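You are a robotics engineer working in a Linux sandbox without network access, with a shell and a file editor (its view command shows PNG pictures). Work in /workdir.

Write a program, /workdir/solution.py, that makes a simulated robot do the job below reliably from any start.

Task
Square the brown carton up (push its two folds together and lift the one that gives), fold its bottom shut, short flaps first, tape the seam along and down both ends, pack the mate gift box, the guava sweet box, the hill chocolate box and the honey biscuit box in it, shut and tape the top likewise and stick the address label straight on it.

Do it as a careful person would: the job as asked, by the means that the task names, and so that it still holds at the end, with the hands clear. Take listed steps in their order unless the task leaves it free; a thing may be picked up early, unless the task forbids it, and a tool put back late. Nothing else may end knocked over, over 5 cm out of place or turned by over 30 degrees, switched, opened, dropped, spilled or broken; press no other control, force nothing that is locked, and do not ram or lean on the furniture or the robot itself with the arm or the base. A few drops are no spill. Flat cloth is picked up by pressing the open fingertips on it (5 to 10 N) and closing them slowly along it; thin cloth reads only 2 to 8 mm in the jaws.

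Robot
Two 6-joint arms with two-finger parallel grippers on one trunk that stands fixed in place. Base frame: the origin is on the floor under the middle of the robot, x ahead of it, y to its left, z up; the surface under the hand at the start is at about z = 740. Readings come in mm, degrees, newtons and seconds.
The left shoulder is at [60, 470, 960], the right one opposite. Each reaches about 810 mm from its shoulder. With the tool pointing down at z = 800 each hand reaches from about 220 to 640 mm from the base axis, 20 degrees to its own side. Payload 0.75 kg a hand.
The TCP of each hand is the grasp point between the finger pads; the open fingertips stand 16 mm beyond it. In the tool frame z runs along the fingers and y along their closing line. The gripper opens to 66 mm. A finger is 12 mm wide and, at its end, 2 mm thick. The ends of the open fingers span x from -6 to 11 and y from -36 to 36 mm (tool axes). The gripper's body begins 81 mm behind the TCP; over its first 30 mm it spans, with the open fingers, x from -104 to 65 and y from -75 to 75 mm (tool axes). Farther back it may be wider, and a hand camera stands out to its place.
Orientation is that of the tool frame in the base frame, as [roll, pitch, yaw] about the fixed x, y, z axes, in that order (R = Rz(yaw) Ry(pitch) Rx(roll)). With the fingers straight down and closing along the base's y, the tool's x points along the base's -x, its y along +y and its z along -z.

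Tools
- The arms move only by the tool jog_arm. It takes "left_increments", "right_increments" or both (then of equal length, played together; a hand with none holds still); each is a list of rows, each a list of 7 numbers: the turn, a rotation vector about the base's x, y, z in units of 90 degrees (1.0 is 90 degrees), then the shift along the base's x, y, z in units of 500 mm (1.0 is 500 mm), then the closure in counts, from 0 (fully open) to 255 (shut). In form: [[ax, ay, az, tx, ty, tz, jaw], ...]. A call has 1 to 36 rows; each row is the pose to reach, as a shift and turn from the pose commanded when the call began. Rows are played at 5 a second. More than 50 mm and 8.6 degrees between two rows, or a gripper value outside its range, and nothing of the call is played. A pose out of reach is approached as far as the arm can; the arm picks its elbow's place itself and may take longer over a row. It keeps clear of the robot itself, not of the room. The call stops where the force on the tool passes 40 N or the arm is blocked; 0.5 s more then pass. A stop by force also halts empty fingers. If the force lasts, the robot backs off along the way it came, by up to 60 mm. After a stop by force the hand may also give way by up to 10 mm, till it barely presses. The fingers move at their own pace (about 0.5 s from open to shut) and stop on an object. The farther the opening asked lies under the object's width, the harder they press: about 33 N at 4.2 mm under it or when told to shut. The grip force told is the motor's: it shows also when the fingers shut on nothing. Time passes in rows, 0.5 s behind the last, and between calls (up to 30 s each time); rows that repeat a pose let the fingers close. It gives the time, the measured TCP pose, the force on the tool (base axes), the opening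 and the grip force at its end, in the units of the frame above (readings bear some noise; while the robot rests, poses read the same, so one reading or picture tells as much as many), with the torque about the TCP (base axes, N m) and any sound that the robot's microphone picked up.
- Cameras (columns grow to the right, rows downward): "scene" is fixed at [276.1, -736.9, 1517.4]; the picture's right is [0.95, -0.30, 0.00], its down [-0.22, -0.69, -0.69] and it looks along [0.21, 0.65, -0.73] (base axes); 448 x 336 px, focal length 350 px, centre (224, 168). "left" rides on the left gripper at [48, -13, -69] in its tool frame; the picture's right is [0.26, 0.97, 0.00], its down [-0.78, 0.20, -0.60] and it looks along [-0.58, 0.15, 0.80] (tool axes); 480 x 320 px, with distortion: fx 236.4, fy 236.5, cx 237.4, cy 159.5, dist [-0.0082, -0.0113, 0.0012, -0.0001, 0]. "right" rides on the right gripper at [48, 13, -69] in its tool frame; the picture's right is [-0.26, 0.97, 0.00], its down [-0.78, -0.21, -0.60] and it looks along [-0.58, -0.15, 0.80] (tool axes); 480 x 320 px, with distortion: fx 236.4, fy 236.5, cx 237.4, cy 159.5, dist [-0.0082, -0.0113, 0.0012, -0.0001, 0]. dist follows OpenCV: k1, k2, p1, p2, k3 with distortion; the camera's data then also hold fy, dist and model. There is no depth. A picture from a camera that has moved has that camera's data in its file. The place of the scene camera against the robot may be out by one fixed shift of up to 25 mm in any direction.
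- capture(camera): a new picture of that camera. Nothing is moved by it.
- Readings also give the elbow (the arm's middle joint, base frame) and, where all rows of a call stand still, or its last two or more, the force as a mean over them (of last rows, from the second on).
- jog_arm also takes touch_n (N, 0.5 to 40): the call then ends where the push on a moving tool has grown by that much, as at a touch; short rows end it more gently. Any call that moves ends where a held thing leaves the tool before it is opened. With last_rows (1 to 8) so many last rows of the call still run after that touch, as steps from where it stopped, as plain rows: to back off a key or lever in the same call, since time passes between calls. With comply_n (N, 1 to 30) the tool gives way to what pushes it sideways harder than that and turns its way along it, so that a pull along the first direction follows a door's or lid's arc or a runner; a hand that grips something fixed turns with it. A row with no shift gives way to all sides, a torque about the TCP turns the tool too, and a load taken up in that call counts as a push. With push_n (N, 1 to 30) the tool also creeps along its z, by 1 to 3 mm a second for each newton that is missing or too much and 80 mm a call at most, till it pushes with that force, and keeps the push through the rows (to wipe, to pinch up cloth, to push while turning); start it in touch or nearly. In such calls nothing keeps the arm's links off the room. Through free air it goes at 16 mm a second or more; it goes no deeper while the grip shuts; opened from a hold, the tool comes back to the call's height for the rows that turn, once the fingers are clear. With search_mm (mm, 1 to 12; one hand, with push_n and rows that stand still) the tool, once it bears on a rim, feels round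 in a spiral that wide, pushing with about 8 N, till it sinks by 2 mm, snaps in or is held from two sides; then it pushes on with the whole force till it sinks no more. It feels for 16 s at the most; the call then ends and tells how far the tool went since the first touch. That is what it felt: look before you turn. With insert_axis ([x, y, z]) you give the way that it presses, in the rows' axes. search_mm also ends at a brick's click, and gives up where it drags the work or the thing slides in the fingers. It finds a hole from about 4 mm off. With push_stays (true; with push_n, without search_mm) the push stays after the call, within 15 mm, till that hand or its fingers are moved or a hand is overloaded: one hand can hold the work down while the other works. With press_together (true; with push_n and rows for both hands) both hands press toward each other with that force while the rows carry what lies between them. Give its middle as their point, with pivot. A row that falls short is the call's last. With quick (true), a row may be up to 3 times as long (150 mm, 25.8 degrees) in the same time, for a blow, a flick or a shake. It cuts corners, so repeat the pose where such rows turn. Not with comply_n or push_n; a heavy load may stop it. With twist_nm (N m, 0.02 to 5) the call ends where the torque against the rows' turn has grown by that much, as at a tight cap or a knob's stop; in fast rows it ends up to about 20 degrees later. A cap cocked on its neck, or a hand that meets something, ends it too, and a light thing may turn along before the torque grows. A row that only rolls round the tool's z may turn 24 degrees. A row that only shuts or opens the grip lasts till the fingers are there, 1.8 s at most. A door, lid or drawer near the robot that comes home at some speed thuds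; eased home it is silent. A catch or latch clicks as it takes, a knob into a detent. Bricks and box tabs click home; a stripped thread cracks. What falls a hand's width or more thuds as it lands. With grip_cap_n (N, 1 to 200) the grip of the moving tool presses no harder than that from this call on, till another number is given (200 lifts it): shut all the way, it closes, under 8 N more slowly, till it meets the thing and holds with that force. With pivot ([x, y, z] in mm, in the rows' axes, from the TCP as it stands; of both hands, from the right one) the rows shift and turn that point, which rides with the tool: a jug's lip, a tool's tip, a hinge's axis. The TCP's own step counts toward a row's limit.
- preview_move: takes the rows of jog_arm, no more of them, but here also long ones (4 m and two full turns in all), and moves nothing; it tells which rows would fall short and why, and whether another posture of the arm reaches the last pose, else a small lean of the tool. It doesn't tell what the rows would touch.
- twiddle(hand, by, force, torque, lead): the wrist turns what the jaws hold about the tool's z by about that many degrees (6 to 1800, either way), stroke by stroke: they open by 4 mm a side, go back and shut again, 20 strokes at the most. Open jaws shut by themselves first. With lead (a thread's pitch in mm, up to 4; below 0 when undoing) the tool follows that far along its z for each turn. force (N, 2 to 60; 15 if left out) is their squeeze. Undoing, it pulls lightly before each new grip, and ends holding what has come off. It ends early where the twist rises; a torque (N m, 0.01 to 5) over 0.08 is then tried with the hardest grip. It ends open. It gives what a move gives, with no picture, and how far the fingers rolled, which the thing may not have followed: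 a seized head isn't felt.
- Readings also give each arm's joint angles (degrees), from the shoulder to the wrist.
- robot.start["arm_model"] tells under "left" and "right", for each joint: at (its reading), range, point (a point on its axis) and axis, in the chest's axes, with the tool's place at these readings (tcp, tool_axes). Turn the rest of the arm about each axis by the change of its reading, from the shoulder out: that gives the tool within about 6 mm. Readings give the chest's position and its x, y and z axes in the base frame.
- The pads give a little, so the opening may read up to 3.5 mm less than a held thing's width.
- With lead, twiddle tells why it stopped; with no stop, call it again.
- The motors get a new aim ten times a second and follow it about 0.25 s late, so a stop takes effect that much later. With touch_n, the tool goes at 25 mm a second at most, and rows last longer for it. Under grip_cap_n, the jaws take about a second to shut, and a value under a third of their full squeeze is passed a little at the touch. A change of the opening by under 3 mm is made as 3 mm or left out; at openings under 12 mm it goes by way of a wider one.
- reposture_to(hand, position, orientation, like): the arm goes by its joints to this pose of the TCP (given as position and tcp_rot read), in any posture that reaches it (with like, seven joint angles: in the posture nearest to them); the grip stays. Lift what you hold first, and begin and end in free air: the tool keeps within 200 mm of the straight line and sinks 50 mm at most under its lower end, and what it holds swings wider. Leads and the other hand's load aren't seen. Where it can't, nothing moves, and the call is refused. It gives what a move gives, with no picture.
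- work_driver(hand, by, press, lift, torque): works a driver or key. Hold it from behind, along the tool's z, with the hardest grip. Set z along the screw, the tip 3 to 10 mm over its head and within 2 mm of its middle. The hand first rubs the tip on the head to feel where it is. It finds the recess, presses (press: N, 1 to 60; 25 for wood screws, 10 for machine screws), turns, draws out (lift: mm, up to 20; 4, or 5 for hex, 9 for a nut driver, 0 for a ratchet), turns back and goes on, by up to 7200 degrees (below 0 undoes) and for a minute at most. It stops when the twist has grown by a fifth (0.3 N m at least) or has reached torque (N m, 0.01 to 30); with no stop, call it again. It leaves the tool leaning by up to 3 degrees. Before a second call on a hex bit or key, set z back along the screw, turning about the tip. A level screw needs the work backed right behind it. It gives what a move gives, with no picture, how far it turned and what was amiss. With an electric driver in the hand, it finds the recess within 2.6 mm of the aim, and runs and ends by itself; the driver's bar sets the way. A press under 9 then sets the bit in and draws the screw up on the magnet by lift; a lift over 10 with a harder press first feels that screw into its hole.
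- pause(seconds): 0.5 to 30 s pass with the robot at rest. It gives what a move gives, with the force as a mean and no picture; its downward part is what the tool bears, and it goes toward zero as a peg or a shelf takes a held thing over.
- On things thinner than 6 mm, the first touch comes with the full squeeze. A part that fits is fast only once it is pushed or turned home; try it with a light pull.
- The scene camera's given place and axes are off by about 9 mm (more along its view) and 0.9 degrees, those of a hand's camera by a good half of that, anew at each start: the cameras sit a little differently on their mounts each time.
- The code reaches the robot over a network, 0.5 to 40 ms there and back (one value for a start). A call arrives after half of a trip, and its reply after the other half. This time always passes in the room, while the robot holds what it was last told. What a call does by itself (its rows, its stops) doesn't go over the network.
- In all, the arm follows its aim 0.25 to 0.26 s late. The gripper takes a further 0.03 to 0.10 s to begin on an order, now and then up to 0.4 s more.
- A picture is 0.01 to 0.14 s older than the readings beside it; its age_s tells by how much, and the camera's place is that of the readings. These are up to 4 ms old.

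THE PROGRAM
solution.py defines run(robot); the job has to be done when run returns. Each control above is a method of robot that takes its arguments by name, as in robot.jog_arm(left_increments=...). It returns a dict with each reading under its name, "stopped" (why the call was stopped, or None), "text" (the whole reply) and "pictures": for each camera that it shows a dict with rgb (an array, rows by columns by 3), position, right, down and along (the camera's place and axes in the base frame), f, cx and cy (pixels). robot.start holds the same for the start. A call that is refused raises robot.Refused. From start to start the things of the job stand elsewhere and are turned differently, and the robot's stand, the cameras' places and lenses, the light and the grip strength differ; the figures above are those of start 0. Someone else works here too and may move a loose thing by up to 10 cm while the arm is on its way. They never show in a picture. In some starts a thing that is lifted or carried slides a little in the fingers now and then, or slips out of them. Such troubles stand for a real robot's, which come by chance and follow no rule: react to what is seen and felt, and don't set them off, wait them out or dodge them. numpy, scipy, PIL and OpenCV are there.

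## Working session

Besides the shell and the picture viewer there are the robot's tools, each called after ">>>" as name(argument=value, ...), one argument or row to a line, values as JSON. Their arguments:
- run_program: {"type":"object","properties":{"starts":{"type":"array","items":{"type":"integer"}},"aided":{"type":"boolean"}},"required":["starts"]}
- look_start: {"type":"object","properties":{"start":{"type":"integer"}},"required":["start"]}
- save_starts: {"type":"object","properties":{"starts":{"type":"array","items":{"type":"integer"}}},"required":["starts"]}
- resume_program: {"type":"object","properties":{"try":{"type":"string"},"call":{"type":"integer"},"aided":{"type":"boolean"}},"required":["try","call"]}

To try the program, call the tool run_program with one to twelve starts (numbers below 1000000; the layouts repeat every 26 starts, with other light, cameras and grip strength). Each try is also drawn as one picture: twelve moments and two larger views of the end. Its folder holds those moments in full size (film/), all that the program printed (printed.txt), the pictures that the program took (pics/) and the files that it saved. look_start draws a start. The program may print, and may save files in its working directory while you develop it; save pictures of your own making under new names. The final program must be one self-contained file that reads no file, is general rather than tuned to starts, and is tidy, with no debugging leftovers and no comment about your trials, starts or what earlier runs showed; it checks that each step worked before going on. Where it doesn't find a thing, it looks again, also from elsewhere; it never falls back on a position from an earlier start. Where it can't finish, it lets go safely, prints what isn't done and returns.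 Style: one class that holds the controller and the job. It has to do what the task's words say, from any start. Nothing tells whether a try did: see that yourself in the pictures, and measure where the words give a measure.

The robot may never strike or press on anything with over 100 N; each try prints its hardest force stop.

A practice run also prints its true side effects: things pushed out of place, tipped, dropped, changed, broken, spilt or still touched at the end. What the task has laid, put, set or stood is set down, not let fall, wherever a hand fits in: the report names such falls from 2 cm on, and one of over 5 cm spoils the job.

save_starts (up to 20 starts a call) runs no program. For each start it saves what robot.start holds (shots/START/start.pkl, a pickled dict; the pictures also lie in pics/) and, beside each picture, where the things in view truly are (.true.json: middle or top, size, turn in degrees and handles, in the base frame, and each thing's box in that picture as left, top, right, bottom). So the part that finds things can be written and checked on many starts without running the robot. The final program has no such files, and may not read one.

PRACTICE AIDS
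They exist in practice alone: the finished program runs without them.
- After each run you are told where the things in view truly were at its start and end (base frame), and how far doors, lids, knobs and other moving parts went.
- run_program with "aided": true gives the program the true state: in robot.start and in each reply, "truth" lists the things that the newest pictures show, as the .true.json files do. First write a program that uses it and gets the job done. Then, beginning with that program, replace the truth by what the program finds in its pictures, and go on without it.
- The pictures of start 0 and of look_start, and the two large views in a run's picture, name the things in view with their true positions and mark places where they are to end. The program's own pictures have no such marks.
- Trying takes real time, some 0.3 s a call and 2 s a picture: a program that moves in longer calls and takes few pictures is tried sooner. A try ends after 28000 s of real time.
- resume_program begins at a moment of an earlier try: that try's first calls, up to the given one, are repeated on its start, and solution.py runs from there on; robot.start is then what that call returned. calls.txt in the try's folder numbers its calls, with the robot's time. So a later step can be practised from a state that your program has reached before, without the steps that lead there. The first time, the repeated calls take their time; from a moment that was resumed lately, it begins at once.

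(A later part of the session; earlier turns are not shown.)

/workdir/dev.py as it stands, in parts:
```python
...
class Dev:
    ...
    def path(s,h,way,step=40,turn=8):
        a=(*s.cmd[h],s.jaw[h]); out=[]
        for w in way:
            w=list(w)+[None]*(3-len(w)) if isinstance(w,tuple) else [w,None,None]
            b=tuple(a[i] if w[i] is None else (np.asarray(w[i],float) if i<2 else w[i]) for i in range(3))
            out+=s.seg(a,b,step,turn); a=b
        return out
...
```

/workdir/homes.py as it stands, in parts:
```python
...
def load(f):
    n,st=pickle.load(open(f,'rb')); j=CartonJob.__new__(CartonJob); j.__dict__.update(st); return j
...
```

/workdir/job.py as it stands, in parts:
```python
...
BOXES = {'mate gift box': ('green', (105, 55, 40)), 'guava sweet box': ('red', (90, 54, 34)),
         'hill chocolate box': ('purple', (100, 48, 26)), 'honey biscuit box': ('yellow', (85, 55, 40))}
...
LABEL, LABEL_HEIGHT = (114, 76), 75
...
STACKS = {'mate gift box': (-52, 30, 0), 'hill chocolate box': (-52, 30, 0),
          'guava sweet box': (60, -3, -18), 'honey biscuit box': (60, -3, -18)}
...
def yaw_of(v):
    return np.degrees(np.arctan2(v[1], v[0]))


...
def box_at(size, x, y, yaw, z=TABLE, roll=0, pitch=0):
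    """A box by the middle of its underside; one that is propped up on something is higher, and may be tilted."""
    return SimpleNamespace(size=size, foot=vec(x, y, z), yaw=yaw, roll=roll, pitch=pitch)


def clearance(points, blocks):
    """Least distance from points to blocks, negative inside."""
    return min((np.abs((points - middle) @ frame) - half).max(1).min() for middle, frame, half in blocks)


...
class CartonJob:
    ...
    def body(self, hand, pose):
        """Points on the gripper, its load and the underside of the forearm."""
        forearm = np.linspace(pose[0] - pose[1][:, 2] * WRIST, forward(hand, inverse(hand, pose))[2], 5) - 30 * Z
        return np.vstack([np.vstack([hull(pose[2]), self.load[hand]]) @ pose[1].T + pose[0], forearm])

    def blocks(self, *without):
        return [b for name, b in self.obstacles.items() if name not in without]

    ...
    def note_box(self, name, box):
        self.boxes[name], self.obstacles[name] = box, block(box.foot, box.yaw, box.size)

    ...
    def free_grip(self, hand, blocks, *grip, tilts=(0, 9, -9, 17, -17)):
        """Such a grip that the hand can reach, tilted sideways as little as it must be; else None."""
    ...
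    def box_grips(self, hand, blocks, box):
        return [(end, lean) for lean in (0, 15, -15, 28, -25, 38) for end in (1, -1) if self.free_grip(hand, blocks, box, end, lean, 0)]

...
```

```bash
cd /workdir && grep -v '^T ' runs/130_start110/log.txt | cut -c1-260 | head -90; grep -n "def hull" -A22 src/a_head.py; grep -n "def clearance" -A12 src/a_head.py; cat homes.py; ls runs/130_start110 | head -30
```

```text
== step 0 find the things: call 0, sim 0, wall 0
#1 t1 survey:748>travel:539 rows 4 | l tips [ 333.9  237.5 1112.8] lag [ 0.6 -1.   2.6] F [ 4.  -3.4  2.5] w 66.0 q [ 40   2  75   0 104  -2] | r tips [ 333.9 -332.5 1131. ] lag [-0.3  0.2  1. ] F [ 0.4 -0.4 -4.1] w 66.0 q [ 27  -5  79  -1 110  -1] 
#2 look left survey:750>look:581 front [370.0, -215.0, 742.0] -90.0 0 back wall [370.0, -385.0, 752.0]   bbf 0 btf 0 bw 178 fbf 0 ftf 0 lbf 0 ltf 0 lw 2
#3 look right survey:750>look:581 front [370.0, -215.0, 742.0] -90.0 0 back wall [370.0, -385.0, 752.0]   bbf 0 btf 0 bw 178 fbf 0 ftf 0 lbf 0 ltf 0 lw 2
#4 t4 survey:748>travel:539 rows 6 | l tips [ 323.7   30.2 1042. ] lag [2.3 0.8 3.6] F [-4.2  7.7 -3.1] w 66.0 q [ 67  18  69 -20  77 -46] | r tips [ 407.1 -456.8 1033.9] lag [-0.5  1.3  0.9] F [-0.8 -0.4  1.3] w 66.0 q [-15  14  84  30 109  15] 
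#5 look left survey:750>look:581 front [370.0, -215.0, 742.0] -90.0 0 back wall [370.0, -385.0, 752.0]   bbf 0 btf 0 bw 178 ftf 0 lbf 0 ltf 0 lw 2
#6 look right survey:750>look:581 front [370.0, -215.0, 742.0] -90.0 0 back wall [370.0, -385.0, 752.0]   bbf 0 btf 0 bw 178 ftf 0 lbf 0 ltf 0 lw 2
#7 t6 survey:748>travel:539 rows 10 | l tips [ 449.9  164.3 1016.7] lag [-0.8 -1.6  2.6] F [-10.6   3.8  -2.6] w 66.0 q [ 23  34  55  38 101  26] | r tips [ 358.9 -182.6 1034.8] lag [ 2.3 -3.3  1.8] F [-5.6 -6.9 -2.4] w 66.0 q [ 57  21  69 -27 106 -40] 
#8 look left survey:750>look:581 front [370.0, -215.0, 742.0] -90.0 0 back wall [370.0, -385.0, 752.0]   bbf 0 btf 0 bw 178 fbf 0 ftf 0 lbf 0 ltf 0 lw 2
#9 look right survey:750>look:581 front [370.0, -215.0, 742.0] -90.0 0 back wall [370.0, -385.0, 752.0]   bbf 0 btf 0 bw 178 fbf 0 ftf 0 lbf 0 ltf 0 lw 2
#10 t9 survey:748>travel:539 rows 9 | l tips [ 369.8  324.9 1037.5] lag [-1.8 -0.5  1.8] F [ 6.3 -2.7  2.3] w 66.0 q [20  0 92  8 93  9] | r tips [ 400.6 -552.4 1034.9] lag [-0.9  1.   2. ] F [ 6.3 -1.9  1.1] w 66.0 q [-18   6  86   6  99  -1] 
#11 look left survey:750>look:581 front [370.0, -215.0, 742.0] -90.0 0 back wall [370.0, -385.0, 752.0]   bbf 0 btf 0 bw 178
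#12 look right survey:750>look:581 front [370.0, -215.0, 742.0] -90.0 0 back wall [370.0, -385.0, 752.0]   bbf 0 btf 0 bw 178
#13 t11 survey:748>travel:539 rows 4 | l tips [ 342.   279.4 1029.7] lag [-1.1  0.4  2.4] F [-6.4  4.1 -2. ] w 66.0 q [ 32  16  77   4 115 -16] | r tips [ 348.9 -542.9 1033.4] lag [-0.7  0.6  1.4] F [ 0.3 -0.7  1.5] w 66.0 q [-14  10  86   0 115  14] 
#14 look left survey:750>look:581 front [370.0, -215.0, 742.0] -90.0 0 back wall [370.0, -385.0, 752.0]   bbf 0 btf 0 bw 178
#15 look right survey:750>look:581 front [370.0, -215.0, 742.0] -90.0 0 back wall [370.0, -385.0, 752.0]   bbf 0 btf 0 bw 178
   fit survey:751>study:759 [372. -79. -90.] -> [371.1 -96.1 -90.4] sd [3.  3.1 0.4] agree 0.92
   fit survey:751>study:765>seek_box:802 [280. -20. 740.   0.   0.   0.] -> [279.2 -23.3 740.   -0.3  -0.   -0. ] sd [0.3 0.5 0.7 0.7 0.1 0.1] agree 0.92
   fit survey:751>study:765>seek_box:802 [308.  76. 740.  60.   0.   0.] -> [307.5  71.7 740.   54.    0.   -0. ] sd [0.3 0.5 0.9 0.6 0.1 0.1] agree 0.95
   fit survey:751>study:765>seek_box:802 [416. -24. 740.   0.   0.   0.] -> [415.9 -25.3 737.7  -0.3   0.    0. ] sd [0.5 0.5 0.6 0.7 0.1 0.1] agree 0.87
   fit survey:751>study:765>seek_box:802 [456. 152. 740. 100.   0.   0.] -> [457.4 151.7 740.  100.6  -0.    0. ] sd [0.4 0.6 1.1 0.8 0.1 0.1] agree 0.90
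   fit survey:751>study:773 [371.1 -96.1 -90.4 279.2 -23.3  -0.3 307.5  71.7  54.  415.9 -25.3  -0.3 457.4 151.7 100.6] -> [367.8 -96.  -90.  276.2 -24.3   0.4 303.   72.5  53.1 412.  -23.5   0.9 453.4 153.4 101. ] sd [2.5 2.7 0.3 2.4 2.5 0.7 2.4 2.5 0.6 2.4 2
   fit survey:751>study:777>seek_label:826 [540.  32.   0.] -> [538.4  30.7   0.1] sd [0.6 0.5 0.7] agree 0.66
   fit survey:751>study:778>seek_gun:848 [ 399.4 -652.    12. ] -> [ 393.2 -659.5   10.7] sd [0.5 0.5 0.3] agree 0.89
== step 1 make room: call 15, sim 11, wall 47
#16 t20 ke_room:1042><genexpr>:1042>park:991>take_box:938>travel:539 rows 7 | l tips [315.7  89.7 858.8] lag [0.6 0.4 2.2] F [-0.5 -0.4  2.9] w 66.0 q [ 56  27  89   1  62 -70] 
      T front [370.0, -215.0, 742.0] -90.0 0 back wall [370.0, -385.0, 752.0]   bbf 0 btf 0 bw 178 fbf 0 lbf 0 ltf 0 lw 2 mate [280.0, -25.0, 760.0] 0.0 0 guava [307.0, 71.0, 757.0] -127.0 0 hill [415.0, -25.0, 753.0] 0.0 0 honey [456.0, 152.0, 760.0] 101.0 0 
#17 look left make_room:1042><genexpr>:1042>park:991>take_box:939>look:581 front [370.0, -215.0, 742.0] -90.0 0 back wall [370.0, -385.0, 752.0]   bbf 0 btf 0 bw 178 fbf 0 lbf 0 ltf 0 lw 2 mate [280.0, -25.0, 760.0] 0.0 0 guava [307.0, 71.0, 757.0] -127.0 0 hi
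   fit _room:1042><genexpr>:1042>park:991>take_box:939>seek_box:802 [303.   72.5 740.   53.1   0.    0. ] -> [301.8  71.3 741.6  53.   -0.   -0. ] sd [0.3 0.3 0.7 0.4 0.1 0.1] agree 1.00
#18 t21 make_room:1042><genexpr>:1042>park:991>take_box:948 rows 3 | l tips [301.   71.2 791. ] lag [0.8 0.1 1. ] F [0.5 0.4 2.4] w 66.0 q [ 59  35  90   1  54 -67] 
#19 t22 make_room:1042><genexpr>:1042>park:991>take_box:950 rows 3 | l tips [301.2  71.3 754.7] lag [ 0.6 -0.   1.3] F [ 1.2 -0.6  1.9] w 66.0 q [ 59  39  90   1  49 -67] 
#20 t24 make_room:1042><genexpr>:1042>park:991>take_box:952 rows 1 | l tips [301.6  71.3 753.3] lag [ 0.3 -0.   2.7] F [ 1.1 -1.4  3.2] w 53.3 q [ 59  39  90   0  49 -67] 
#21 t25 make_room:1042><genexpr>:1042>park:992>travel:539 rows 5 | l tips [345.3 166.5 811.3] lag [-0.3 -1.3  4.7] F [ 5.3 -5.6 -5.3] w 53.3 q [ 47  25 102   1  51 -42] 
#22 t26 make_room:1042><genexpr>:1042>park:993 rows 4 | l tips [344.7 166.6 753.1] lag [ 0.3 -1.5  0.9] F [-0.5 -0.2  8.3] w 53.3 q [ 47  32 104   1  42 -42] 
#23 t27 make_room:1042><genexpr>:1042>park:994>put_box:972 rows 1 | l tips [344.4 167.1 751.1] lag [ 0.6 -2.   2.9] F [-0.7  0.6  3.5] w 66.0 q [ 47  33 104   1  42 -42] 
#24 t28 make_room:1042><genexpr>:1042>park:995 rows 3 | l tips [345.7 165.7 813.5] lag [-0.7 -0.6  2.5] F [-1.1  0.7 -4.3] w 66.0 q [ 47  25 102   1  51 -42] 
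#25 t30 ke_room:1042><genexpr>:1042>park:991>take_box:938>travel:539 rows 7 | l tips [411.  -11.4 821.9] lag [ 0.8 -0.4  3.3] F [-8.5 10.7  1.3] w 66.0 q [  52   53   49    7   69 -128] 
      T front [370.0, -215.0, 742.0] -90.0 0 back wall [370.0, -385.0, 752.0]   bbf 0 bw 178 fbf 0 ftf 0 lbf 0 ltf 0 lw 2 mate [280.0, -25.0, 760.0] 0.0 0 guava [349.0, 167.0, 757.0] -90.0 0 hill [415.0, -25.0, 753.0] 0.0 0 honey [455.0, 71.0, 760.0] 102.0 0 
#26 look left make_room:1042><genexpr>:1042>park:991>take_box:939>look:581 front [370.0, -215.0, 742.0] -90.0 0 back wall [370.0, -385.0, 752.0]   bbf 0 bw 178 fbf 0 ftf 0 lbf 0 ltf 0 lw 2 mate [280.0, -25.0, 760.0] 0.0 0 guava [349.0, 167.0, 757.0] -90.0 0 hi
   fit _room:1042><genexpr>:1042>park:991>take_box:939>seek_box:802 [412.  -23.5 740.    0.9   0.    0. ] -> [408.2 -23.4 740.6   0.   -0.    0. ] sd [0.3 0.3 0.7 0.5 0.1 0.1] agree 0.96
#27 t32 make_room:1042><genexpr>:1042>park:991>take_box:948 rows 2 | l tips [407.7 -17.8 785. ] lag [ 0.5 -0.   1.8] F [ 0.7 -1.3  2.3] w 66.0 q [  52   57   49    7   65 -128] 
#28 t33 make_room:1042><genexpr>:1042>park:991>take_box:950 rows 3 | l tips [408.8 -22.  751.3] lag [-0.6 -1.4 -0.2] F [-8.5 13.4  5.8] w 66.0 q [  53   61   47    7   63 -128] 
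#29 t34 make_room:1042><genexpr>:1042>park:991>take_box:952 rows 1 | l tips [409.2 -24.2 750.3] lag [-1.   0.7  0.9] F [-1.9  3.   3.2] w 49.7 q [  53   61   47    7   63 -128] 
#30 t38 make_room:1042><genexpr>:1042>park:992>travel:539 rows 13 | l tips [540.2 183.2 803.7] lag [-0.1 -3.1  4.3] F [-0.4  0.4  1.3] w 49.7 q [ 31  52  54   1  72 -43] 
#31 t39 make_room:1042><genexpr>:1042>park:993 rows 4 | l tips [540.8 182.4 746.5] lag [-0.8 -2.3 -0.5] F [-10.2   6.5   9. ] w 47.8 q [ 31  57  56   1  66 -43] 
#32 t40 make_room:1042><genexpr>:1042>park:994>put_box:972 rows 1 | l tips [542.5 182.8 745.6] lag [-2.5 -2.8  0.4] F [-5.   3.1  5.9] w 65.5 q [ 31  57  56   1  65 -43] 
#33 t42 make_room:1042><genexpr>:1042>park:995 rows 3 | l tips [541.9 183.6 804.7] lag [-1.9 -3.5  3.3] F [ 0.7  0.  -4.2] w 65.8 q [ 31  52  53   1  73 -43] 
#34 t44 ke_room:1042><genexpr>:1042>park:991>take_box:938>travel:539 rows 9 | l tips [296.6 -25.1 863.4] lag [1.7 1.  3.6] F [ 0.8 -2.2  2. ] w 65.8 q [  64   45   55    1   78 -114] 
      T front [370.0, -215.0, 742.0] -90.0 0 back wall [370.0, -385.0, 752.0]   bbf 0 bw 178 fbf 0 ftf 0 lbf 0 ltf 0 lw 2 mate [280.0, -25.0, 760.0] 0.0 0 guava [349.0, 167.0, 757.0] -90.0 0 hill [544.0, 181.0, 753.0] 105.0 0 honey [455.0, 71.0, 760.0] 102.0 0
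#35 look left make_room:1042><genexpr>:1042>park:991>take_box:939>look:581 front [370.0, -215.0, 742.0] -90.0 0 back wall [370.0, -385.0, 752.0]   bbf 0 bw 178 fbf 0 ftf 0 lbf 0 ltf 0 lw 2 mate [280.0, -25.0, 760.0] 0.0 0 guava [349.0, 167.0, 757.0] -90.0 0 hi
   fit _room:1042><genexpr>:1042>park:991>take_box:939>seek_box:802 [276.2 -24.3 740.    0.4   0.    0. ] -> [272.3 -23.1 741.1  -0.1  -0.   -0. ] sd [0.6 0.2 0.8 0.3 0.1 0.1] agree 1.00
#36 t46 make_room:1042><genexpr>:1042>park:991>take_box:948 rows 3 | l tips [272.3 -23.5 795.7] lag [0.1 0.3 2.3] F [ 1.3 -1.   2.6] w 65.8 q [  67   47   65    1   66 -112] 
#37 t47 make_room:1042><genexpr>:1042>park:991>take_box:950 rows 3 | l tips [272.  -23.1 760.5] lag [ 0.4 -0.1  1.5] F [ 0.2 -1.8  2.4] w 65.8 q [  67   50   66    1   61 -112] 
#38 t48 make_room:1042><genexpr>:1042>park:991>take_box:952 rows 1 | l tips [271.4 -22.7 760.1] lag [ 0.9 -0.4  1.9] F [-1.   2.3  2.6] w 54.5 q [  67   50   66    1   62 -112] 
#39 t50 make_room:1042><genexpr>:1042>park:992>travel:539 rows 9 | l tips [345.5 301.1 818.6] lag [-0.6 -1.   3.4] F [ 5.2 -2.6 -4.5] w 54.2 q [ 31  12 123   1  44 -58] 
#40 t52 make_room:1042><genexpr>:1042>park:993 rows 4 | l tips [345.  300.7 762.5] lag [ 0.1 -0.7 -2.5] F [-2.9  0.8 16.4] w 54.7 q [ 31  20 125   1  33 -58] 
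#41 t52 make_room:1042><genexpr>:1042>park:994>put_box:972 rows 1 | l tips [342.9 302.  757. ] lag [ 2.  -1.9  3. ] F [-1.6  0.1  5.3] w 65.5 q [ 31  21 125   1  33 -58] 
#42 t54 make_room:1042><genexpr>:1042>park:995 rows 3 | l tips [344.8 301.8 819.9] lag [ 0.2 -1.7  2.1] F [-0.8  0.3 -4. ] w 65.5 q [ 31  12 123   1  44 -58] 
== step 2 square the carton up: call 42, sim 54, wall 156
#43 t56 square_up:1231>place_flat:1131>overview:1050>travel:539 rows 8 | l tips [ 327.9  189.1 1114.8] lag [-1.3 -0.5  2.9] F [-0.1  1.  -3.8] w 65.5 q [ 33  -2  85  26  86 -27] | r tips [ 328.3 -336.6 1109.7] lag [-0.9  1.9  2. ] F [5.1 0.2 3.3] w 66.0 q [  7
      T front [370.0, -215.0, 742.0] -90.0 0 back wall [370.0, -385.0, 752.0]   bbf 0 btf 0 bw 178 fbf 0 ftf 0 lbf 0 ltf 0 lw 2 mate [350.0, 302.0, 760.0] 90.0 0 guava [349.0, 167.0, 757.0] -90.0 0 hill [544.0, 181.0, 753.0] 105.0 0 honey [455.0, 71.0, 760.0] 
#44 look left square_up:1231>place_flat:1131>overview:1051>look:581 front [370.0, -215.0, 742.0] -90.0 0 back wall [370.0, -385.0, 752.0]   bbf 0 btf 0 bw 178 fbf 0 ftf 0 lbf 0 ltf 0 lw 2 mate [350.0, 302.0, 760.0] 90.0 0 guava [349.0, 167.0, 757.0] -90.0 0 hi
#45 look right square_up:1231>place_flat:1131>overview:1051>look:581 front [370.0, -215.0, 742.0] -90.0 0 back wall [370.0, -385.0, 752.0]   bbf 0 btf 0 bw 178 fbf 0 ftf 0 lbf 0 ltf 0 lw 2 mate [350.0, 302.0, 760.0] 90.0 0 guava [349.0, 167.0, 757.0] -90.0 0 h
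   fit 231>place_flat:1131>overview:1052>see_boxes:816>seek_box:802 [540. 180. 740. 105.   0.   0.] -> [540.4 182.7 739.8 104.6   0.   -0. ] sd [1.2 0.8 1.5 1.3 0.1 0.1] agree 0.84
   fit 231>place_flat:1131>overview:1052>see_boxes:816>seek_box:802 [453.4 153.4 740.  101.    0.    0. ] -> [440.9 129.2 740.1 100.6   0.    0. ] sd [4.3 7.4 1.5 7.2 0.1 0.1] agree 0.22
   fit 231>place_flat:1131>overview:1052>see_boxes:816>seek_box:802 [448.  76. 740. 100.   0.   0.] -> [453.   70.6 740.1 102.3  -0.    0. ] sd [0.9 1.1 1.5 1.4 0.1 0.1] agree 1.00
   fit 231>place_flat:1131>overview:1052>see_boxes:816>seek_box:802 [345. 300. 740.  90.   0.   0.] -> [345. 300. 740.  90.   0.   0.] sd [20.  20.   1.5 10.   0.1  0.1] agree 0.00
   fit 231>place_flat:1131>overview:1052>see_boxes:816>seek_box:802 [345. 165. 740.  90.   0.   0.] -> [344.6 168.3 740.   90.    0.   -0. ] sd [3.3 1.9 1.5 5.5 0.1 0.1] agree 1.00
   fit square_up:1231>place_flat:1131>see_flat:1077>find_card:1064 [ 367.8 -104.   -90.     0. ] -> [370.1 -97.9 -90.    0.5] sd [1.  0.9 0.3 2.2] agree 0.98
#46 t59 ke_room:1042><genexpr>:1042>park:991>take_box:938>travel:539 rows 6 | l tips [418.5  85.5 860. ] lag [-0.1  0.1  2.4] F [-5.1  7.1  0.3] w 65.5 q [ 53  35  77 -16  60 -16] 
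      T front [370.0, -215.0, 742.0] -90.0 0 back wall [370.0, -385.0, 752.0]   bbf 0 btf 0 bw 178 fbf 0 ftf 0 lbf 0 ltf 0 lw 2 mate [350.0, 302.0, 760.0] 90.0 0 guava [349.0, 167.0, 757.0] -90.0 0 hill [544.0, 181.0, 753.0] 105.0 0 honey [455.0, 71.0, 760.0] 
#47 look left make_room:1042><genexpr>:1042>park:991>take_box:939>look:581 front [370.0, -215.0, 742.0] -90.0 0 back wall [370.0, -385.0, 752.0]   bbf 0 btf 0 bw 178 fbf 0 ftf 0 lbf 0 ltf 0 lw 2 mate [350.0, 302.0, 760.0] 90.0 0 guava [349.0, 167.0, 757.0] -90
   fit _room:1042><genexpr>:1042>park:991>take_box:939>seek_box:802 [453.   70.6 740.  102.3   0.    0. ] -> [453.7  71.1 742.9 101.9   0.   -0. ] sd [0.4 0.4 0.7 0.5 0.1 0.1] agree 1.00
#48 t61 lat:1139>make_room:1042><genexpr>:1042>park:991>take_box:948 rows 3 | l tips [441.7  69.7 794.1] lag [ 1.8 -0.8  2.4] F [-5.9  7.3  1.7] w 65.5 q [ 52  45  71 -17  56 -16] 
      T front [370.0, -215.0, 742.0] -90.0 0 back wall [370.0, -385.0, 752.0]   bbf 0 btf 0 bw 178 fbf 0 ftf 0 lbf 0 ltf 0 lw 2 mate [350.0, 302.0, 760.0] 90.0 0 guava [349.0, 167.0, 757.0] -90.0 0 hill [544.0, 181.0, 753.0] 105.0 0 honey [455.0, 71.0, 760.0] 
#49 t61 ke_room:1042><genexpr>:1042>park:991>take_box:949>settle:464 rows 1 | l tips [443.8  67.4 796.1] lag [-0.5  1.5  0.3] F [-6.9  7.9  1.2] w 65.5 q [ 52  46  69 -17  57 -17] 
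      T front [370.0, -215.0, 742.0] -90.0 0 back wall [370.0, -385.0, 752.0]   bbf 0 btf 0 bw 178 fbf 0 ftf 0 lbf 0 ltf 0 lw 2 mate [350.0, 302.0, 760.0] 90.0 0 guava [349.0, 167.0, 757.0] -90.0 0 hill [544.0, 181.0, 753.0] 105.0 0 honey [455.0, 71.0, 760.0] 
#50 t63 lat:1139>make_room:1042><genexpr>:1042>park:991>take_box:950 rows 3 | l tips [444.1  66.2 794.1] lag [-0.  0.  0.] F [-3.9  3.7  1.8] w 65.3 q [ 52  46  69 -17  57 -15] ['stopped in row 3 (left hand): the force on the tool passed its limit at 47 N (the
      T front [370.0, -215.0, 742.0] -90.0 0 back wall [370.0, -385.0, 752.0]   bbf 0 btf 0 bw 178 fbf 0 ftf 0 lbf 0 ltf 0 lw 2 mate [350.0, 302.0, 760.0] 90.0 0 guava [349.0, 167.0, 757.0] -90.0 0 hill [544.0, 181.0, 753.0] 105.0 0 honey [455.0, 71.0, 760.0] 
#51 t64 lat:1139>make_room:1042><genexpr>:1042>park:991>take_box:952 rows 1 | l tips [444.9  64.8 793.8] lag [-0.7  1.3  0.4] F [ 1.4 -0.7 -0.7] w 45.4 q [ 52  46  69 -17  57 -16] 
      T front [370.0, -215.0, 742.0] -90.0 0 back wall [370.0, -385.0, 752.0]   bbf 0 btf 0 bw 178 fbf 0 ftf 0 lbf 0 ltf 0 lw 2 mate [350.0, 302.0, 760.0] 90.0 0 guava [349.0, 167.0, 757.0] -90.0 0 hill [544.0, 181.0, 753.0] 105.0 0 honey [455.0, 71.0, 760.0] 
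#52 t65 lat:1139>make_room:1042><genexpr>:1042>park:991>take_box:958 rows 6 | l tips [434.8  66.9 824.9] lag [-1.1 -0.1  4. ] F [ 6.4 -8.6 -2.5] w 66.0 q [ 53  42  71 -16  59 -17] 
      T front [370.0, -215.0, 742.0] -90.0 0 back wall [370.0, -385.0, 752.0]   bbf 0 btf 0 bw 178 fbf 0 ftf 0 lbf 0 ltf 0 lw 2 mate [350.0, 302.0, 760.0] 90.0 0 guava [349.0, 167.0, 757.0] -90.0 0 hill [544.0, 181.0, 753.0] 105.0 0 honey [455.0, 71.0, 760.0] 
#53 t66 ke_room:1042><genexpr>:1042>park:991>take_box:938>travel:539 rows 2 | l tips [420.   85.9 858.3] lag [-0.8  0.3  4.1] F [ 5.8 -7.7 -2.5] w 66.0 q [ 53  35  77 -16  60 -17] 
      T front [370.0, -215.0, 742.0] -90.0 0 back wall [370.0, -385.0, 752.0]   bbf 0 btf 0 bw 178 fbf 0 ftf 0 lbf 0 ltf 0 lw 2 mate [350.0, 302.0, 760.0] 90.0 0 guava [349.0, 167.0, 757.0] -90.0 0 hill [544.0, 181.0, 753.0] 105.0 0 honey [455.0, 71.0, 760.0] 
#54 look left make_room:1042><genexpr>:1042>park:991>take_box:939>look:581 front [370.0, -215.0, 742.0] -90.0 0 back wall [370.0, -385.0, 752.0]   bbf 0 btf 0 bw 178 fbf 0 ftf 0 lbf 0 ltf 0 lw 2 mate [350.0, 302.0, 760.0] 90.0 0 guava [349.0, 167.0, 757.0] -90
   fit _room:1042><genexpr>:1042>park:991>take_box:939>seek_box:802 [453.7  71.1 740.  101.9   0.    0. ] -> [453.6  70.9 743.2 101.8   0.    0. ] sd [0.4 0.3 0.7 0.5 0.1 0.1] agree 0.98
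#55 t68 lat:1139>make_room:1042><genexpr>:1042>park:991>take_box:948 rows 3 | l tips [443.1  69.5 798.1] lag [ 0.2 -0.7 -1.7] F [-5.6  6.2  1.6] w 66.0 q [ 52  45  70 -17  57 -17] 
      T front [370.0, -215.0, 742.0] -90.0 0 back wall [370.0, -385.0, 752.0]   bbf 0 btf 0 bw 178 fbf 0 ftf 0 lbf 0 ltf 0 lw 2 mate [350.0, 302.0, 760.0] 90.0 0 guava [349.0, 167.0, 757.0] -90.0 0 hill [544.0, 181.0, 753.0] 105.0 0 honey [455.0, 71.0, 760.0] 
#56 t69 lat:1139>make_room:1042><genexpr>:1042>park:991>take_box:950 rows 3 | l tips [443.9  67.4 795.5] lag [-0.  0.  0.] F [-3.2  2.5  2.2] w 65.5 q [ 52  46  69 -17  57 -15] ['stopped in row 3 (left hand): the force on the tool passed its limit at 47 N (the
194:def hull(opening):
195-    """Points on the outside of the gripper, in tool axes."""
196-    points = [(x * (6 + .4 * min(d, 57)), y * (opening / 2 + 2 + .5 * min(d, 57)), d)
197-              for d in (0, 15, 30, 52, 75) for x in (-1, 1) for y in (-1, 1)]
198-    points += itertools.product((-22, 22), (-75, -38, 0, 38, 75), (92, 121))
199-    points += itertools.product((-122, -85, -50), (-25, 25), (109, 156))
200-    points += itertools.product((42, 72), (-22, 22), (83, 110))
201-    points += itertools.product((-30, 30), (-30, 30), (160, 200, 240))
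202-    return np.array(points) * (1, 1, -1) + Z * FINGERTIP
203-
204-
205-def block(foot, yaw, size):
206-    """An upright block as (middle, axes, half size)."""
207-    return vec(*foot) + Z * size[2] / 2, turn(Z * yaw), vec(*size) / 2
208-
209-
210-def askew(size, x, y, z, yaw, roll, pitch):
211-    """A block that is tilted about its middle."""
212-    middle, frame, half = block((x, y, z), yaw, size)
213-    return middle, frame @ turn(Y * pitch) @ turn(X * roll), half
214-
215-
216-def box_at(size, x, y, yaw, z=TABLE, roll=0, pitch=0):
221:def clearance(points, blocks):
222-    """Least distance from points to blocks, negative inside."""
223-    return min((np.abs((points - middle) @ frame) - half).max(1).min() for middle, frame, half in blocks)
224-
225-
226-def quad(corner, a, b):
227-    return np.array([corner, corner + a, corner + a + b, corner + b])
228-
229-
230-def plate(middle, a, b):
231-    return quad(middle - a / 2 - b / 2, a, b)
232-
233-
import sys,glob,pickle,numpy as np
sys.path.insert(0,'/workdir')
import job
from job import *
np.set_printoptions(precision=0,suppress=True,linewidth=200)
states={}
for f in sorted(glob.glob('runs/1[01][0-9]_start*/ck06.pkl')):
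    s=int(f.split('start')[1].split('/')[0]); states[s%26]=f
def load(f):
    n,st=pickle.load(open(f,'rb')); j=CartonJob.__new__(CartonJob); j.__dict__.update(st); return j
if __name__=='__main__':
  for k in sorted(states):
    j=load(states[k]); 
    if len(j.gun)==3: continue
    j.gun_home=j.gun; spot=j.gun_spot()
    laying = (290, 150, 0), (275, 150, 35), (238, 150, 35), (195, 30, 35), (168, 0, 30), (80, 0, 12), (5, 0, 0)
    r=[[round(leeway(RIGHT,j.on_butt(spot,e,up,0,*rest))) for up,*rest in laying] for e in (1,-1)]
    c=[round(min(clearance(j.body(RIGHT,j.on_butt(spot,e,up,0,*rest)),j.blocks('table','gun')) for up,*rest in laying)) for e in (1,-1)]
    print(k,states[k][5:17],j.gun,spot,r,c)
  print(j.obstacles.keys())
calls.txt
ck00.pkl
ck01.pkl
ck02.pkl
f002.png
f003.png
f005.png
f006.png
f008.png
f009.png
f011.png
f012.png
f014.png
f015.png
f017.png
f026.png
f035.png
f044.png
f045.png
f047.png
f054.png
f060.png
f066.png
f072.png
f078.png
f084.png
f090.png
f096.png
f102.png
f109.png
```

```bash
cd /workdir && cat src/h_pack.py src/z_tail.py
```

```text
    # Turning the carton over and packing it

    def at_walls(self, *way, gap=0, squeeze=0, slant=0):
        """Both hands' fingertips at the long walls, through (place, height, roll, lean).

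        With `slant` the left ones are shut and come from the near end, so that they reach farther."""
        ways = {h: [] for h in HANDS}
        for hand, ((x, y, yaw), z, roll, lean) in itertools.product(HANDS, way):
            out, up = -SIDE[hand] * heading(yaw), turn(heading(yaw) * roll) @ Z
            point = vec(x, y, z) + (HALF_WIDTH + 3 + 6 * abs(sin(lean)) + gap) * out
            tool, opening = axes(-out * cos(lean) - up * sin(lean), up), OPEN
            if slant and hand == LEFT:
                tool, opening = turn(Z * slant) @ tool, 0
            ways[hand].append(pressing(hand, tips_at(point, tool, opening), -squeeze * out))
        return ways

    def carry(self, *way):
        """Squeezes the carton between both hands, takes it along a way and lets go.

        The fingertips only hold while they stand square to the walls."""
        self.move(self.at_walls(way[0], gap=16), step=25)
        self.move(self.at_walls(way[0], squeeze=3), step=12)
        for stage in way:
            stop = self.move(self.at_walls(stage, squeeze=17), step=15, swing=7)
            if stop or norm(self.tips(LEFT) - self.tips(RIGHT)) < 2 * HALF_WIDTH - 15:
                raise RuntimeError('the carton has slipped')
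        self.move(self.at_walls(way[-1], gap=16), step=12)

    def turn_over(self):
        """Rolls the carton onto its end and on onto its taped bottom."""
        if self.make_room():
            self.see_carton(self.overview())

        def spot(place, ahead):
            return place + vec(*heading(place[2] - 90)[:2], 0) * ahead

        start, end = self.carton.place, vec(*TURN_SPOT)
        turned = spot(vec(*start[:2], end[2]), -20)
        self.travel(self.at_walls((spot(start, -20), 945, 0, 30), gap=45))
        self.carry((spot(start, -20), 908, 0, 30), (turned, 908, 0, 30), (turned, 905, 0, 4), (spot(end, -20), 905, 0, 4))
        self.carry((spot(end, 20), 905, 0, 4), (spot(end, 20), 935, 0, 2), (spot(end, 45), 972, -30, 0),
                   (spot(end, 15), 968, -60, 0), (end, 930, -90, 0), (end, 882, -90, 0))
        place = self.spot_near(PACK_SPOT)
        start, end = spot(end, 54), spot(place, -14)
        landing = vec(end[0], *TURN_SPOT[1:])
        self.carry((start, 884, -90, 0), (start, 915, -100, 0), (start, 925, -135, 0), (landing, 890, -180, -4),
                   (landing, 842, -180, -8), (landing, 822, -180, -20), (landing, 824, -180, -30), (end, 824, -180, -30))
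        self.move(self.at_walls((end, 900, -180, -34), gap=70))
        self.note_carton(TABLE + WALL + 3, (*place, 0, 0, 0, 0, 0))
        self.see_carton(self.overview())

    def in_carton(self, name, end, height, tilt=0):
        """The left hand with a box whose underside is at a height over its stack's place."""
        middle, along, _ = self.frame()
        distance, lean, offset = STACKS[name]
        box = box_at(self.boxes[name].size, *(middle + distance * along)[:2], yaw_of(along), height)
        position, tool, _ = self.box_grip(box, 1, lean, offset)
        return position, turn(along * tilt) @ tool, 0

    def pack_box(self, name):
        """Tries to set a box on its stack in the carton; returns whether it lies there."""
        ends = self.packing_ends(name, self.boxes[name])
        if not ends:
            if not (self.park(name, False) or self.drag_box(name)):
                raise RuntimeError(f'the {name} is out of reach')
            return False
        end = min(ends, key=lambda e: abs(wrap(yaw_of(heading(self.boxes[name].yaw) * e) - 175)))
        if not self.take_box(LEFT, name, end, *STACKS[name][1:]):
            return False
        height = TABLE + 7 + sum(self.boxes[n].size[2] for n in self.packed if STACKS[n] == STACKS[name])
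        over = self.carton.rim + FLAP + 20
        tilt = next((a for a in (0, 6, 12) if leeway(LEFT, self.in_carton(name, 1, over, a)) > 4), 18)
        if not self.carried(LEFT, name, self.travel({LEFT: [raised(self.goal[LEFT]), self.in_carton(name, 1, over, tilt)]}, step=55, swing=14)):
            return False
        self.go(LEFT, self.in_carton(name, 1, over - 70, tilt / 2), self.in_carton(name, 1, over - 110), step=22)
        self.settle([LEFT])
        self.go(LEFT, self.in_carton(name, 1, height - 3), step=14, hold=1)
        if self.lag(LEFT)[2] < -20:
            raise RuntimeError(f'the {name} does not go into the carton')
        self.put_box(LEFT)
        self.go(LEFT, *(shifted(self.in_carton(name, 1, z, a), 0, OPEN) for z, a in ((over - 110, 0), (over - 70, tilt / 2), (over, tilt))))
        return True

    def pack(self):
        for name in BOXES:
            if not any(self.pack_box(name) for _ in range(6)):
                raise RuntimeError(f'the {name} is not to be packed')
            self.packed.append(name)
        self.see_carton(self.overview())

    # The whole job

    def plan(self):
        def shut(side, spot, tab):
            return [(f'fold the short {side} flaps', lambda: self.fold_short_flaps(self.spot_near(spot))),
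                    (f'fold the long {side} flaps', lambda: self.fold_long_flaps(self.spot_near(spot))),
                    (f'tape the {side}', lambda: self.tape(self.spot_near(spot), tab))]

        return [('find the things', self.survey), ('make room', self.make_room), ('square the carton up', self.square_up),
                ('stand it up', self.stand_up), *shut('bottom', BOTTOM_SPOT, 60), ('turn it over', self.turn_over),
                ('pack the boxes', self.pack), *shut('top', TOP_SPOT, 47), ('stick the label on', self.stick_label)]

    def let_go(self):
        """Sets down what the hands hold, and draws them back."""
        if self.gun_home is not None and self.has_gun():
            self.put_gun()
        for hand in HANDS:
            if len(self.load[hand]):
                position, tool, _ = self.pose(hand)
                self.go(hand, shifted(self.goal[hand], (TABLE - (self.load[hand] @ tool.T + position)[:, 2].min()) * Z), step=10, touch_n=12)
        self.grip(HANDS, OPEN)
        self.move({h: [shifted(backed(self.pose(h), 50), 60 * Z, OPEN)] for h in HANDS})

    def run(self):
        plan = self.plan()
        for k, (_, step) in enumerate(plan):
            try:
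                step()
            except (RuntimeError, self.robot.Refused) as trouble:
                print(f'Stopped: {trouble}. Not done: ' + ', '.join(name for name, _ in plan[k:]) + '.')
                with contextlib.suppress(RuntimeError, self.robot.Refused):
                    self.let_go()
                return
        print('The carton is packed, taped and labelled.')


def run(robot):
    CartonJob(robot).run()
```

```bash
cd /workdir && grep -v '^ *T ' runs/130_start110/log.txt | sed -n '78,92p' | cut -c1-520; cat runs/130_start110/printed.txt | tail -5 | cut -c1-600; grep '^ *T ' runs/130_start110/log.txt | sed -n '12p'; python - <<'E'
import sys; sys.path.insert(0,'/workdir')
from homes import *
j=load('runs/130_start110/ck02.pkl')
np.set_printoptions(precision=1,suppress=True)
name=[n for n in BOXES if 'honey' in n][0]
print(BOXES, STACKS, LABEL, LABEL_HEIGHT)
j.note_box(name, box_at(BOXES[name][1],453.7,71.1,101.9))
for k,b in j.obstacles.items(): print(k,b[0],yaw_of(b[1][:,0]),b[2]*2)
box=j.boxes[name]; blocks=j.blocks(name,'table')
print(j.box_grips(LEFT,blocks,box))
for end,lean in j.box_grips(LEFT,blocks,box):
    p=j.free_grip(LEFT,blocks,box,end,lean,0)
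    print(end,lean,p[0],p[1][:,2],{k:round(clearance(j.body(LEFT,p),[b]),1) for k,b in j.obstacles.items() if k in('feeder','label')})
E
```

```text
#56 t69 lat:1139>make_room:1042><genexpr>:1042>park:991>take_box:950 rows 3 | l tips [443.9  67.4 795.5] lag [-0.  0.  0.] F [-3.2  2.5  2.2] w 65.5 q [ 52  46  69 -17  57 -15] ['stopped in row 3 (left hand): the force on the tool passed its limit at 47 N (the readings are from after the stop); the commanded pose is now the mea']
#57 t70 lat:1139>make_room:1042><genexpr>:1042>park:991>take_box:952 rows 1 | l tips [445.4  66.  795.1] lag [-1.5  1.2  0.4] F [ 2.3 -4.3 -0.9] w 37.2 q [ 52  46  70 -17  56 -16] 
#58 t71 lat:1139>make_room:1042><genexpr>:1042>park:991>take_box:958 rows 6 | l tips [442.8  62.9 788.9] lag [-0.  0.  0.] F [-4.1  5.4  0.7] w 66.0 q [ 53  47  70 -18  56 -15] ['stopped in row 4 (left hand): the force on the tool passed its limit at 40 N (the readings are from after the stop); the commanded pose is now the mea']
#59 t72 ke_room:1042><genexpr>:1042>park:991>take_box:938>travel:539 rows 3 | l tips [420.6  86.6 859.1] lag [-1.6 -0.5  3.4] F [ 5.6 -7.4 -1.4] w 66.0 q [ 53  35  77 -16  60 -16] 
#60 look left make_room:1042><genexpr>:1042>park:991>take_box:939>look:581 front [370.0, -215.0, 742.0] -90.0 0 back wall [370.0, -385.0, 752.0]   bbf 0 btf 0 bw 178 fbf 0 ftf 0 lbf 0 ltf 0 lw 2 mate [350.0, 302.0, 760.0] 90.0 0 guava [349.0, 167.0, 757.0] -90.0 0 hill [544.0, 181.0, 753.0] 105.0 0 honey [455.0, 71.0, 760.0] 102.0 0
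   fit _room:1042><genexpr>:1042>park:991>take_box:939>seek_box:802 [453.6  70.9 740.  101.8   0.    0. ] -> [453.5  71.2 742.9 101.8   0.   -0. ] sd [0.4 0.4 0.7 0.5 0.1 0.1] agree 1.00
#61 t74 lat:1139>make_room:1042><genexpr>:1042>park:991>take_box:948 rows 3 | l tips [443.7  68.7 796.7] lag [-0.6  0.4 -0.3] F [-5.2  6.3  0.7] w 66.0 q [ 52  46  70 -17  57 -16] 
#62 t75 lat:1139>make_room:1042><genexpr>:1042>park:991>take_box:950 rows 3 | l tips [443.3  64.2 791.1] lag [-0.  0.  0.] F [-3.3  2.2  3. ] w 65.8 q [ 52  47  69 -17  56 -15] ['stopped in row 3 (left hand): the force on the tool passed its limit at 45 N (the readings are from after the stop); the commanded pose is now the mea']
#63 t76 lat:1139>make_room:1042><genexpr>:1042>park:991>take_box:952 rows 1 | l tips [443.2  64.1 790.6] lag [0.1 0.1 0.5] F [-1.6  1.2  1. ] w 35.8 q [ 52  47  69 -17  56 -16] 
#64 t78 lat:1139>make_room:1042><genexpr>:1042>park:991>take_box:958 rows 6 | l tips [435.3  68.  825.6] lag [-1.9 -1.   3.3] F [ 5.6 -7.8 -2.7] w 65.8 q [ 53  42  71 -16  59 -17] 
#65 t79 ke_room:1042><genexpr>:1042>park:991>take_box:938>travel:539 rows 2 | l tips [420.5  87.  858.4] lag [-1.5 -0.6  4. ] F [ 4.4 -6.5 -1.3] w 65.8 q [ 53  34  78 -16  59 -17] 
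#66 look left make_room:1042><genexpr>:1042>park:991>take_box:939>look:581 front [370.0, -215.0, 742.0] -90.0 0 back wall [370.0, -385.0, 752.0]   bbf 0 btf 0 bw 178 fbf 0 ftf 0 lbf 0 ltf 0 lw 2 mate [350.0, 302.0, 760.0] 90.0 0 guava [349.0, 167.0, 757.0] -90.0 0 hill [544.0, 181.0, 753.0] 105.0 0 honey [458.0, 71.0, 760.0] 103.0 0
   fit _room:1042><genexpr>:1042>park:991>take_box:939>seek_box:802 [453.5  71.2 740.  101.8   0.    0. ] -> [456.   71.7 743.1 102.7   0.   -0. ] sd [0.4 0.3 0.8 0.6 0.1 0.1] agree 1.00
#67 t81 lat:1139>make_room:1042><genexpr>:1042>park:991>take_box:948 rows 3 | l tips [444.4  69.9 797.6] lag [ 1.3 -0.5 -1.1] F [-5.7  6.5  1.3] w 65.8 q [ 52  46  70 -17  57 -16] 
#68 t82 lat:1139>make_room:1042><genexpr>:1042>park:991>take_box:950 rows 3 | l tips [445.1  69.  797.4] lag [-0.  0.  0.] F [-2.7  0.6  3.4] w 65.5 q [ 52  46  69 -17  58 -14] ['stopped in row 3 (left hand): the force on the tool passed its limit at 48 N (the readings are from after the stop); the commanded pose is now the mea']
  File "/workdir/job.py", line 1299, in frame
    x, y, yaw = self.carton.place if place is None else place
                ^^^^^^^^^^^^^^^^^
AttributeError: 'NoneType' object has no attribute 'place'

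      T front [370.0, -215.0, 742.0] -90.0 0 back wall [370.0, -385.0, 752.0]   bbf 0 btf 0 bw 178 fbf 0 ftf 0 lbf 0 ltf 0 lw 2 mate [350.0, 302.0, 760.0] 90.0 0 guava [349.0, 167.0, 757.0] -90.0 0 hill [544.0, 181.0, 753.0] 105.0 0 honey [455.0, 71.0, 760.0] 102.0 0 
{'mate gift box': ('green', (105, 55, 40)), 'guava sweet box': ('red', (90, 54, 34)), 'hill chocolate box': ('purple', (100, 48, 26)), 'honey biscuit box': ('yellow', (85, 55, 40))} {'mate gift box': (-52, 30, 0), 'hill chocolate box': (-52, 30, 0), 'guava sweet box': (60, -3, -18), 'honey biscuit box': (60, -3, -18)} (114, 76) 75
table [400.   0. 690.] 0.0 [2000. 3000.  100.]
stand [  0.    0.  416.5] 0.0 [ 376. 1230.  833.]
left shoulder [ 60. 470. 470.] 0.0 [160. 130. 940.]
right shoulder [  60. -470.  470.] 0.0 [160. 130. 940.]
honey biscuit box [453.7  71.1 760. ] 101.9 [85. 55. 40.]
feeder [564.4  30.8 778. ] 0.12926781803752832 [122. 120.  76.]
label [538.4  30.7 815. ] 0.12926781803752832 [114.  76.   8.]
gun [ 393.2 -659.5  769. ] 10.687973923000815 [307. 125.  58.]
guava sweet box [345. 165. 757.] 90.0 [90. 54. 34.]
hill chocolate box [540. 180. 753.] 105.00000000000001 [100.  48.  26.]
mate gift box [345. 300. 760.] 90.0 [105.  55.  40.]
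[(1, 0), (-1, 0), (1, 15), (-1, -15), (1, 28), (-1, -25), (1, 38)]
1 0 [449.1  70.1 777.3] [ 0.3  0.1 -1. ] {'feeder': np.float64(7.7), 'label': np.float64(5.7)}
-1 0 [449.1  70.1 777.3] [ 0.3  0.1 -1. ] {'feeder': np.float64(7.7), 'label': np.float64(5.7)}
1 15 [450.5  74.7 777.3] [ 0.2 -0.2 -1. ] {'feeder': np.float64(4.5), 'label': np.float64(8.0)}
-1 -15 [450.5  74.7 777.3] [ 0.2 -0.2 -1. ] {'feeder': np.float64(4.5), 'label': np.float64(8.0)}
1 28 [450.  78. 776.] [ 0.2 -0.4 -0.9] {'feeder': np.float64(6.3), 'label': np.float64(9.8)}
-1 -25 [450.1  77.2 776.3] [ 0.2 -0.4 -0.9] {'feeder': np.float64(5.9), 'label': np.float64(8.0)}
1 38 [449.7  80.3 774.5] [ 0.2 -0.6 -0.8] {'feeder': np.float64(7.5), 'label': np.float64(15.8)}
```

```bash
cd /workdir && python - <<'E'
import cv2,numpy as np
a=[cv2.imread(f'runs/130_start110/f{n:03d}.png') for n in (44,47,54,6)]
im=np.vstack([np.hstack(a[:2]),np.hstack(a[2:])])
cv2.imwrite('view/x.png',cv2.resize(im,None,fx=1.5,fy=1.5,interpolation=cv2.INTER_CUBIC))
E
ls runs/130_start110 | tail -20; cat start0/pics/000_scene.true.json 2>/dev/null | head -5; ls shots | head -40
```

```text
v015.pkl
v017.pkl
v026.pkl
v035.pkl
v044.pkl
v045.pkl
v047.pkl
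v054.pkl
v060.pkl
v066.pkl
v072.pkl
v078.pkl
v084.pkl
v090.pkl
v096.pkl
v102.pkl
v109.pkl
v115.pkl
v121.pkl
v127.pkl
0
1
10
11
12
13
14
15
16
17
18
19
2
20
21
22
23
24
25
3
4
5
6
7
8
9
```

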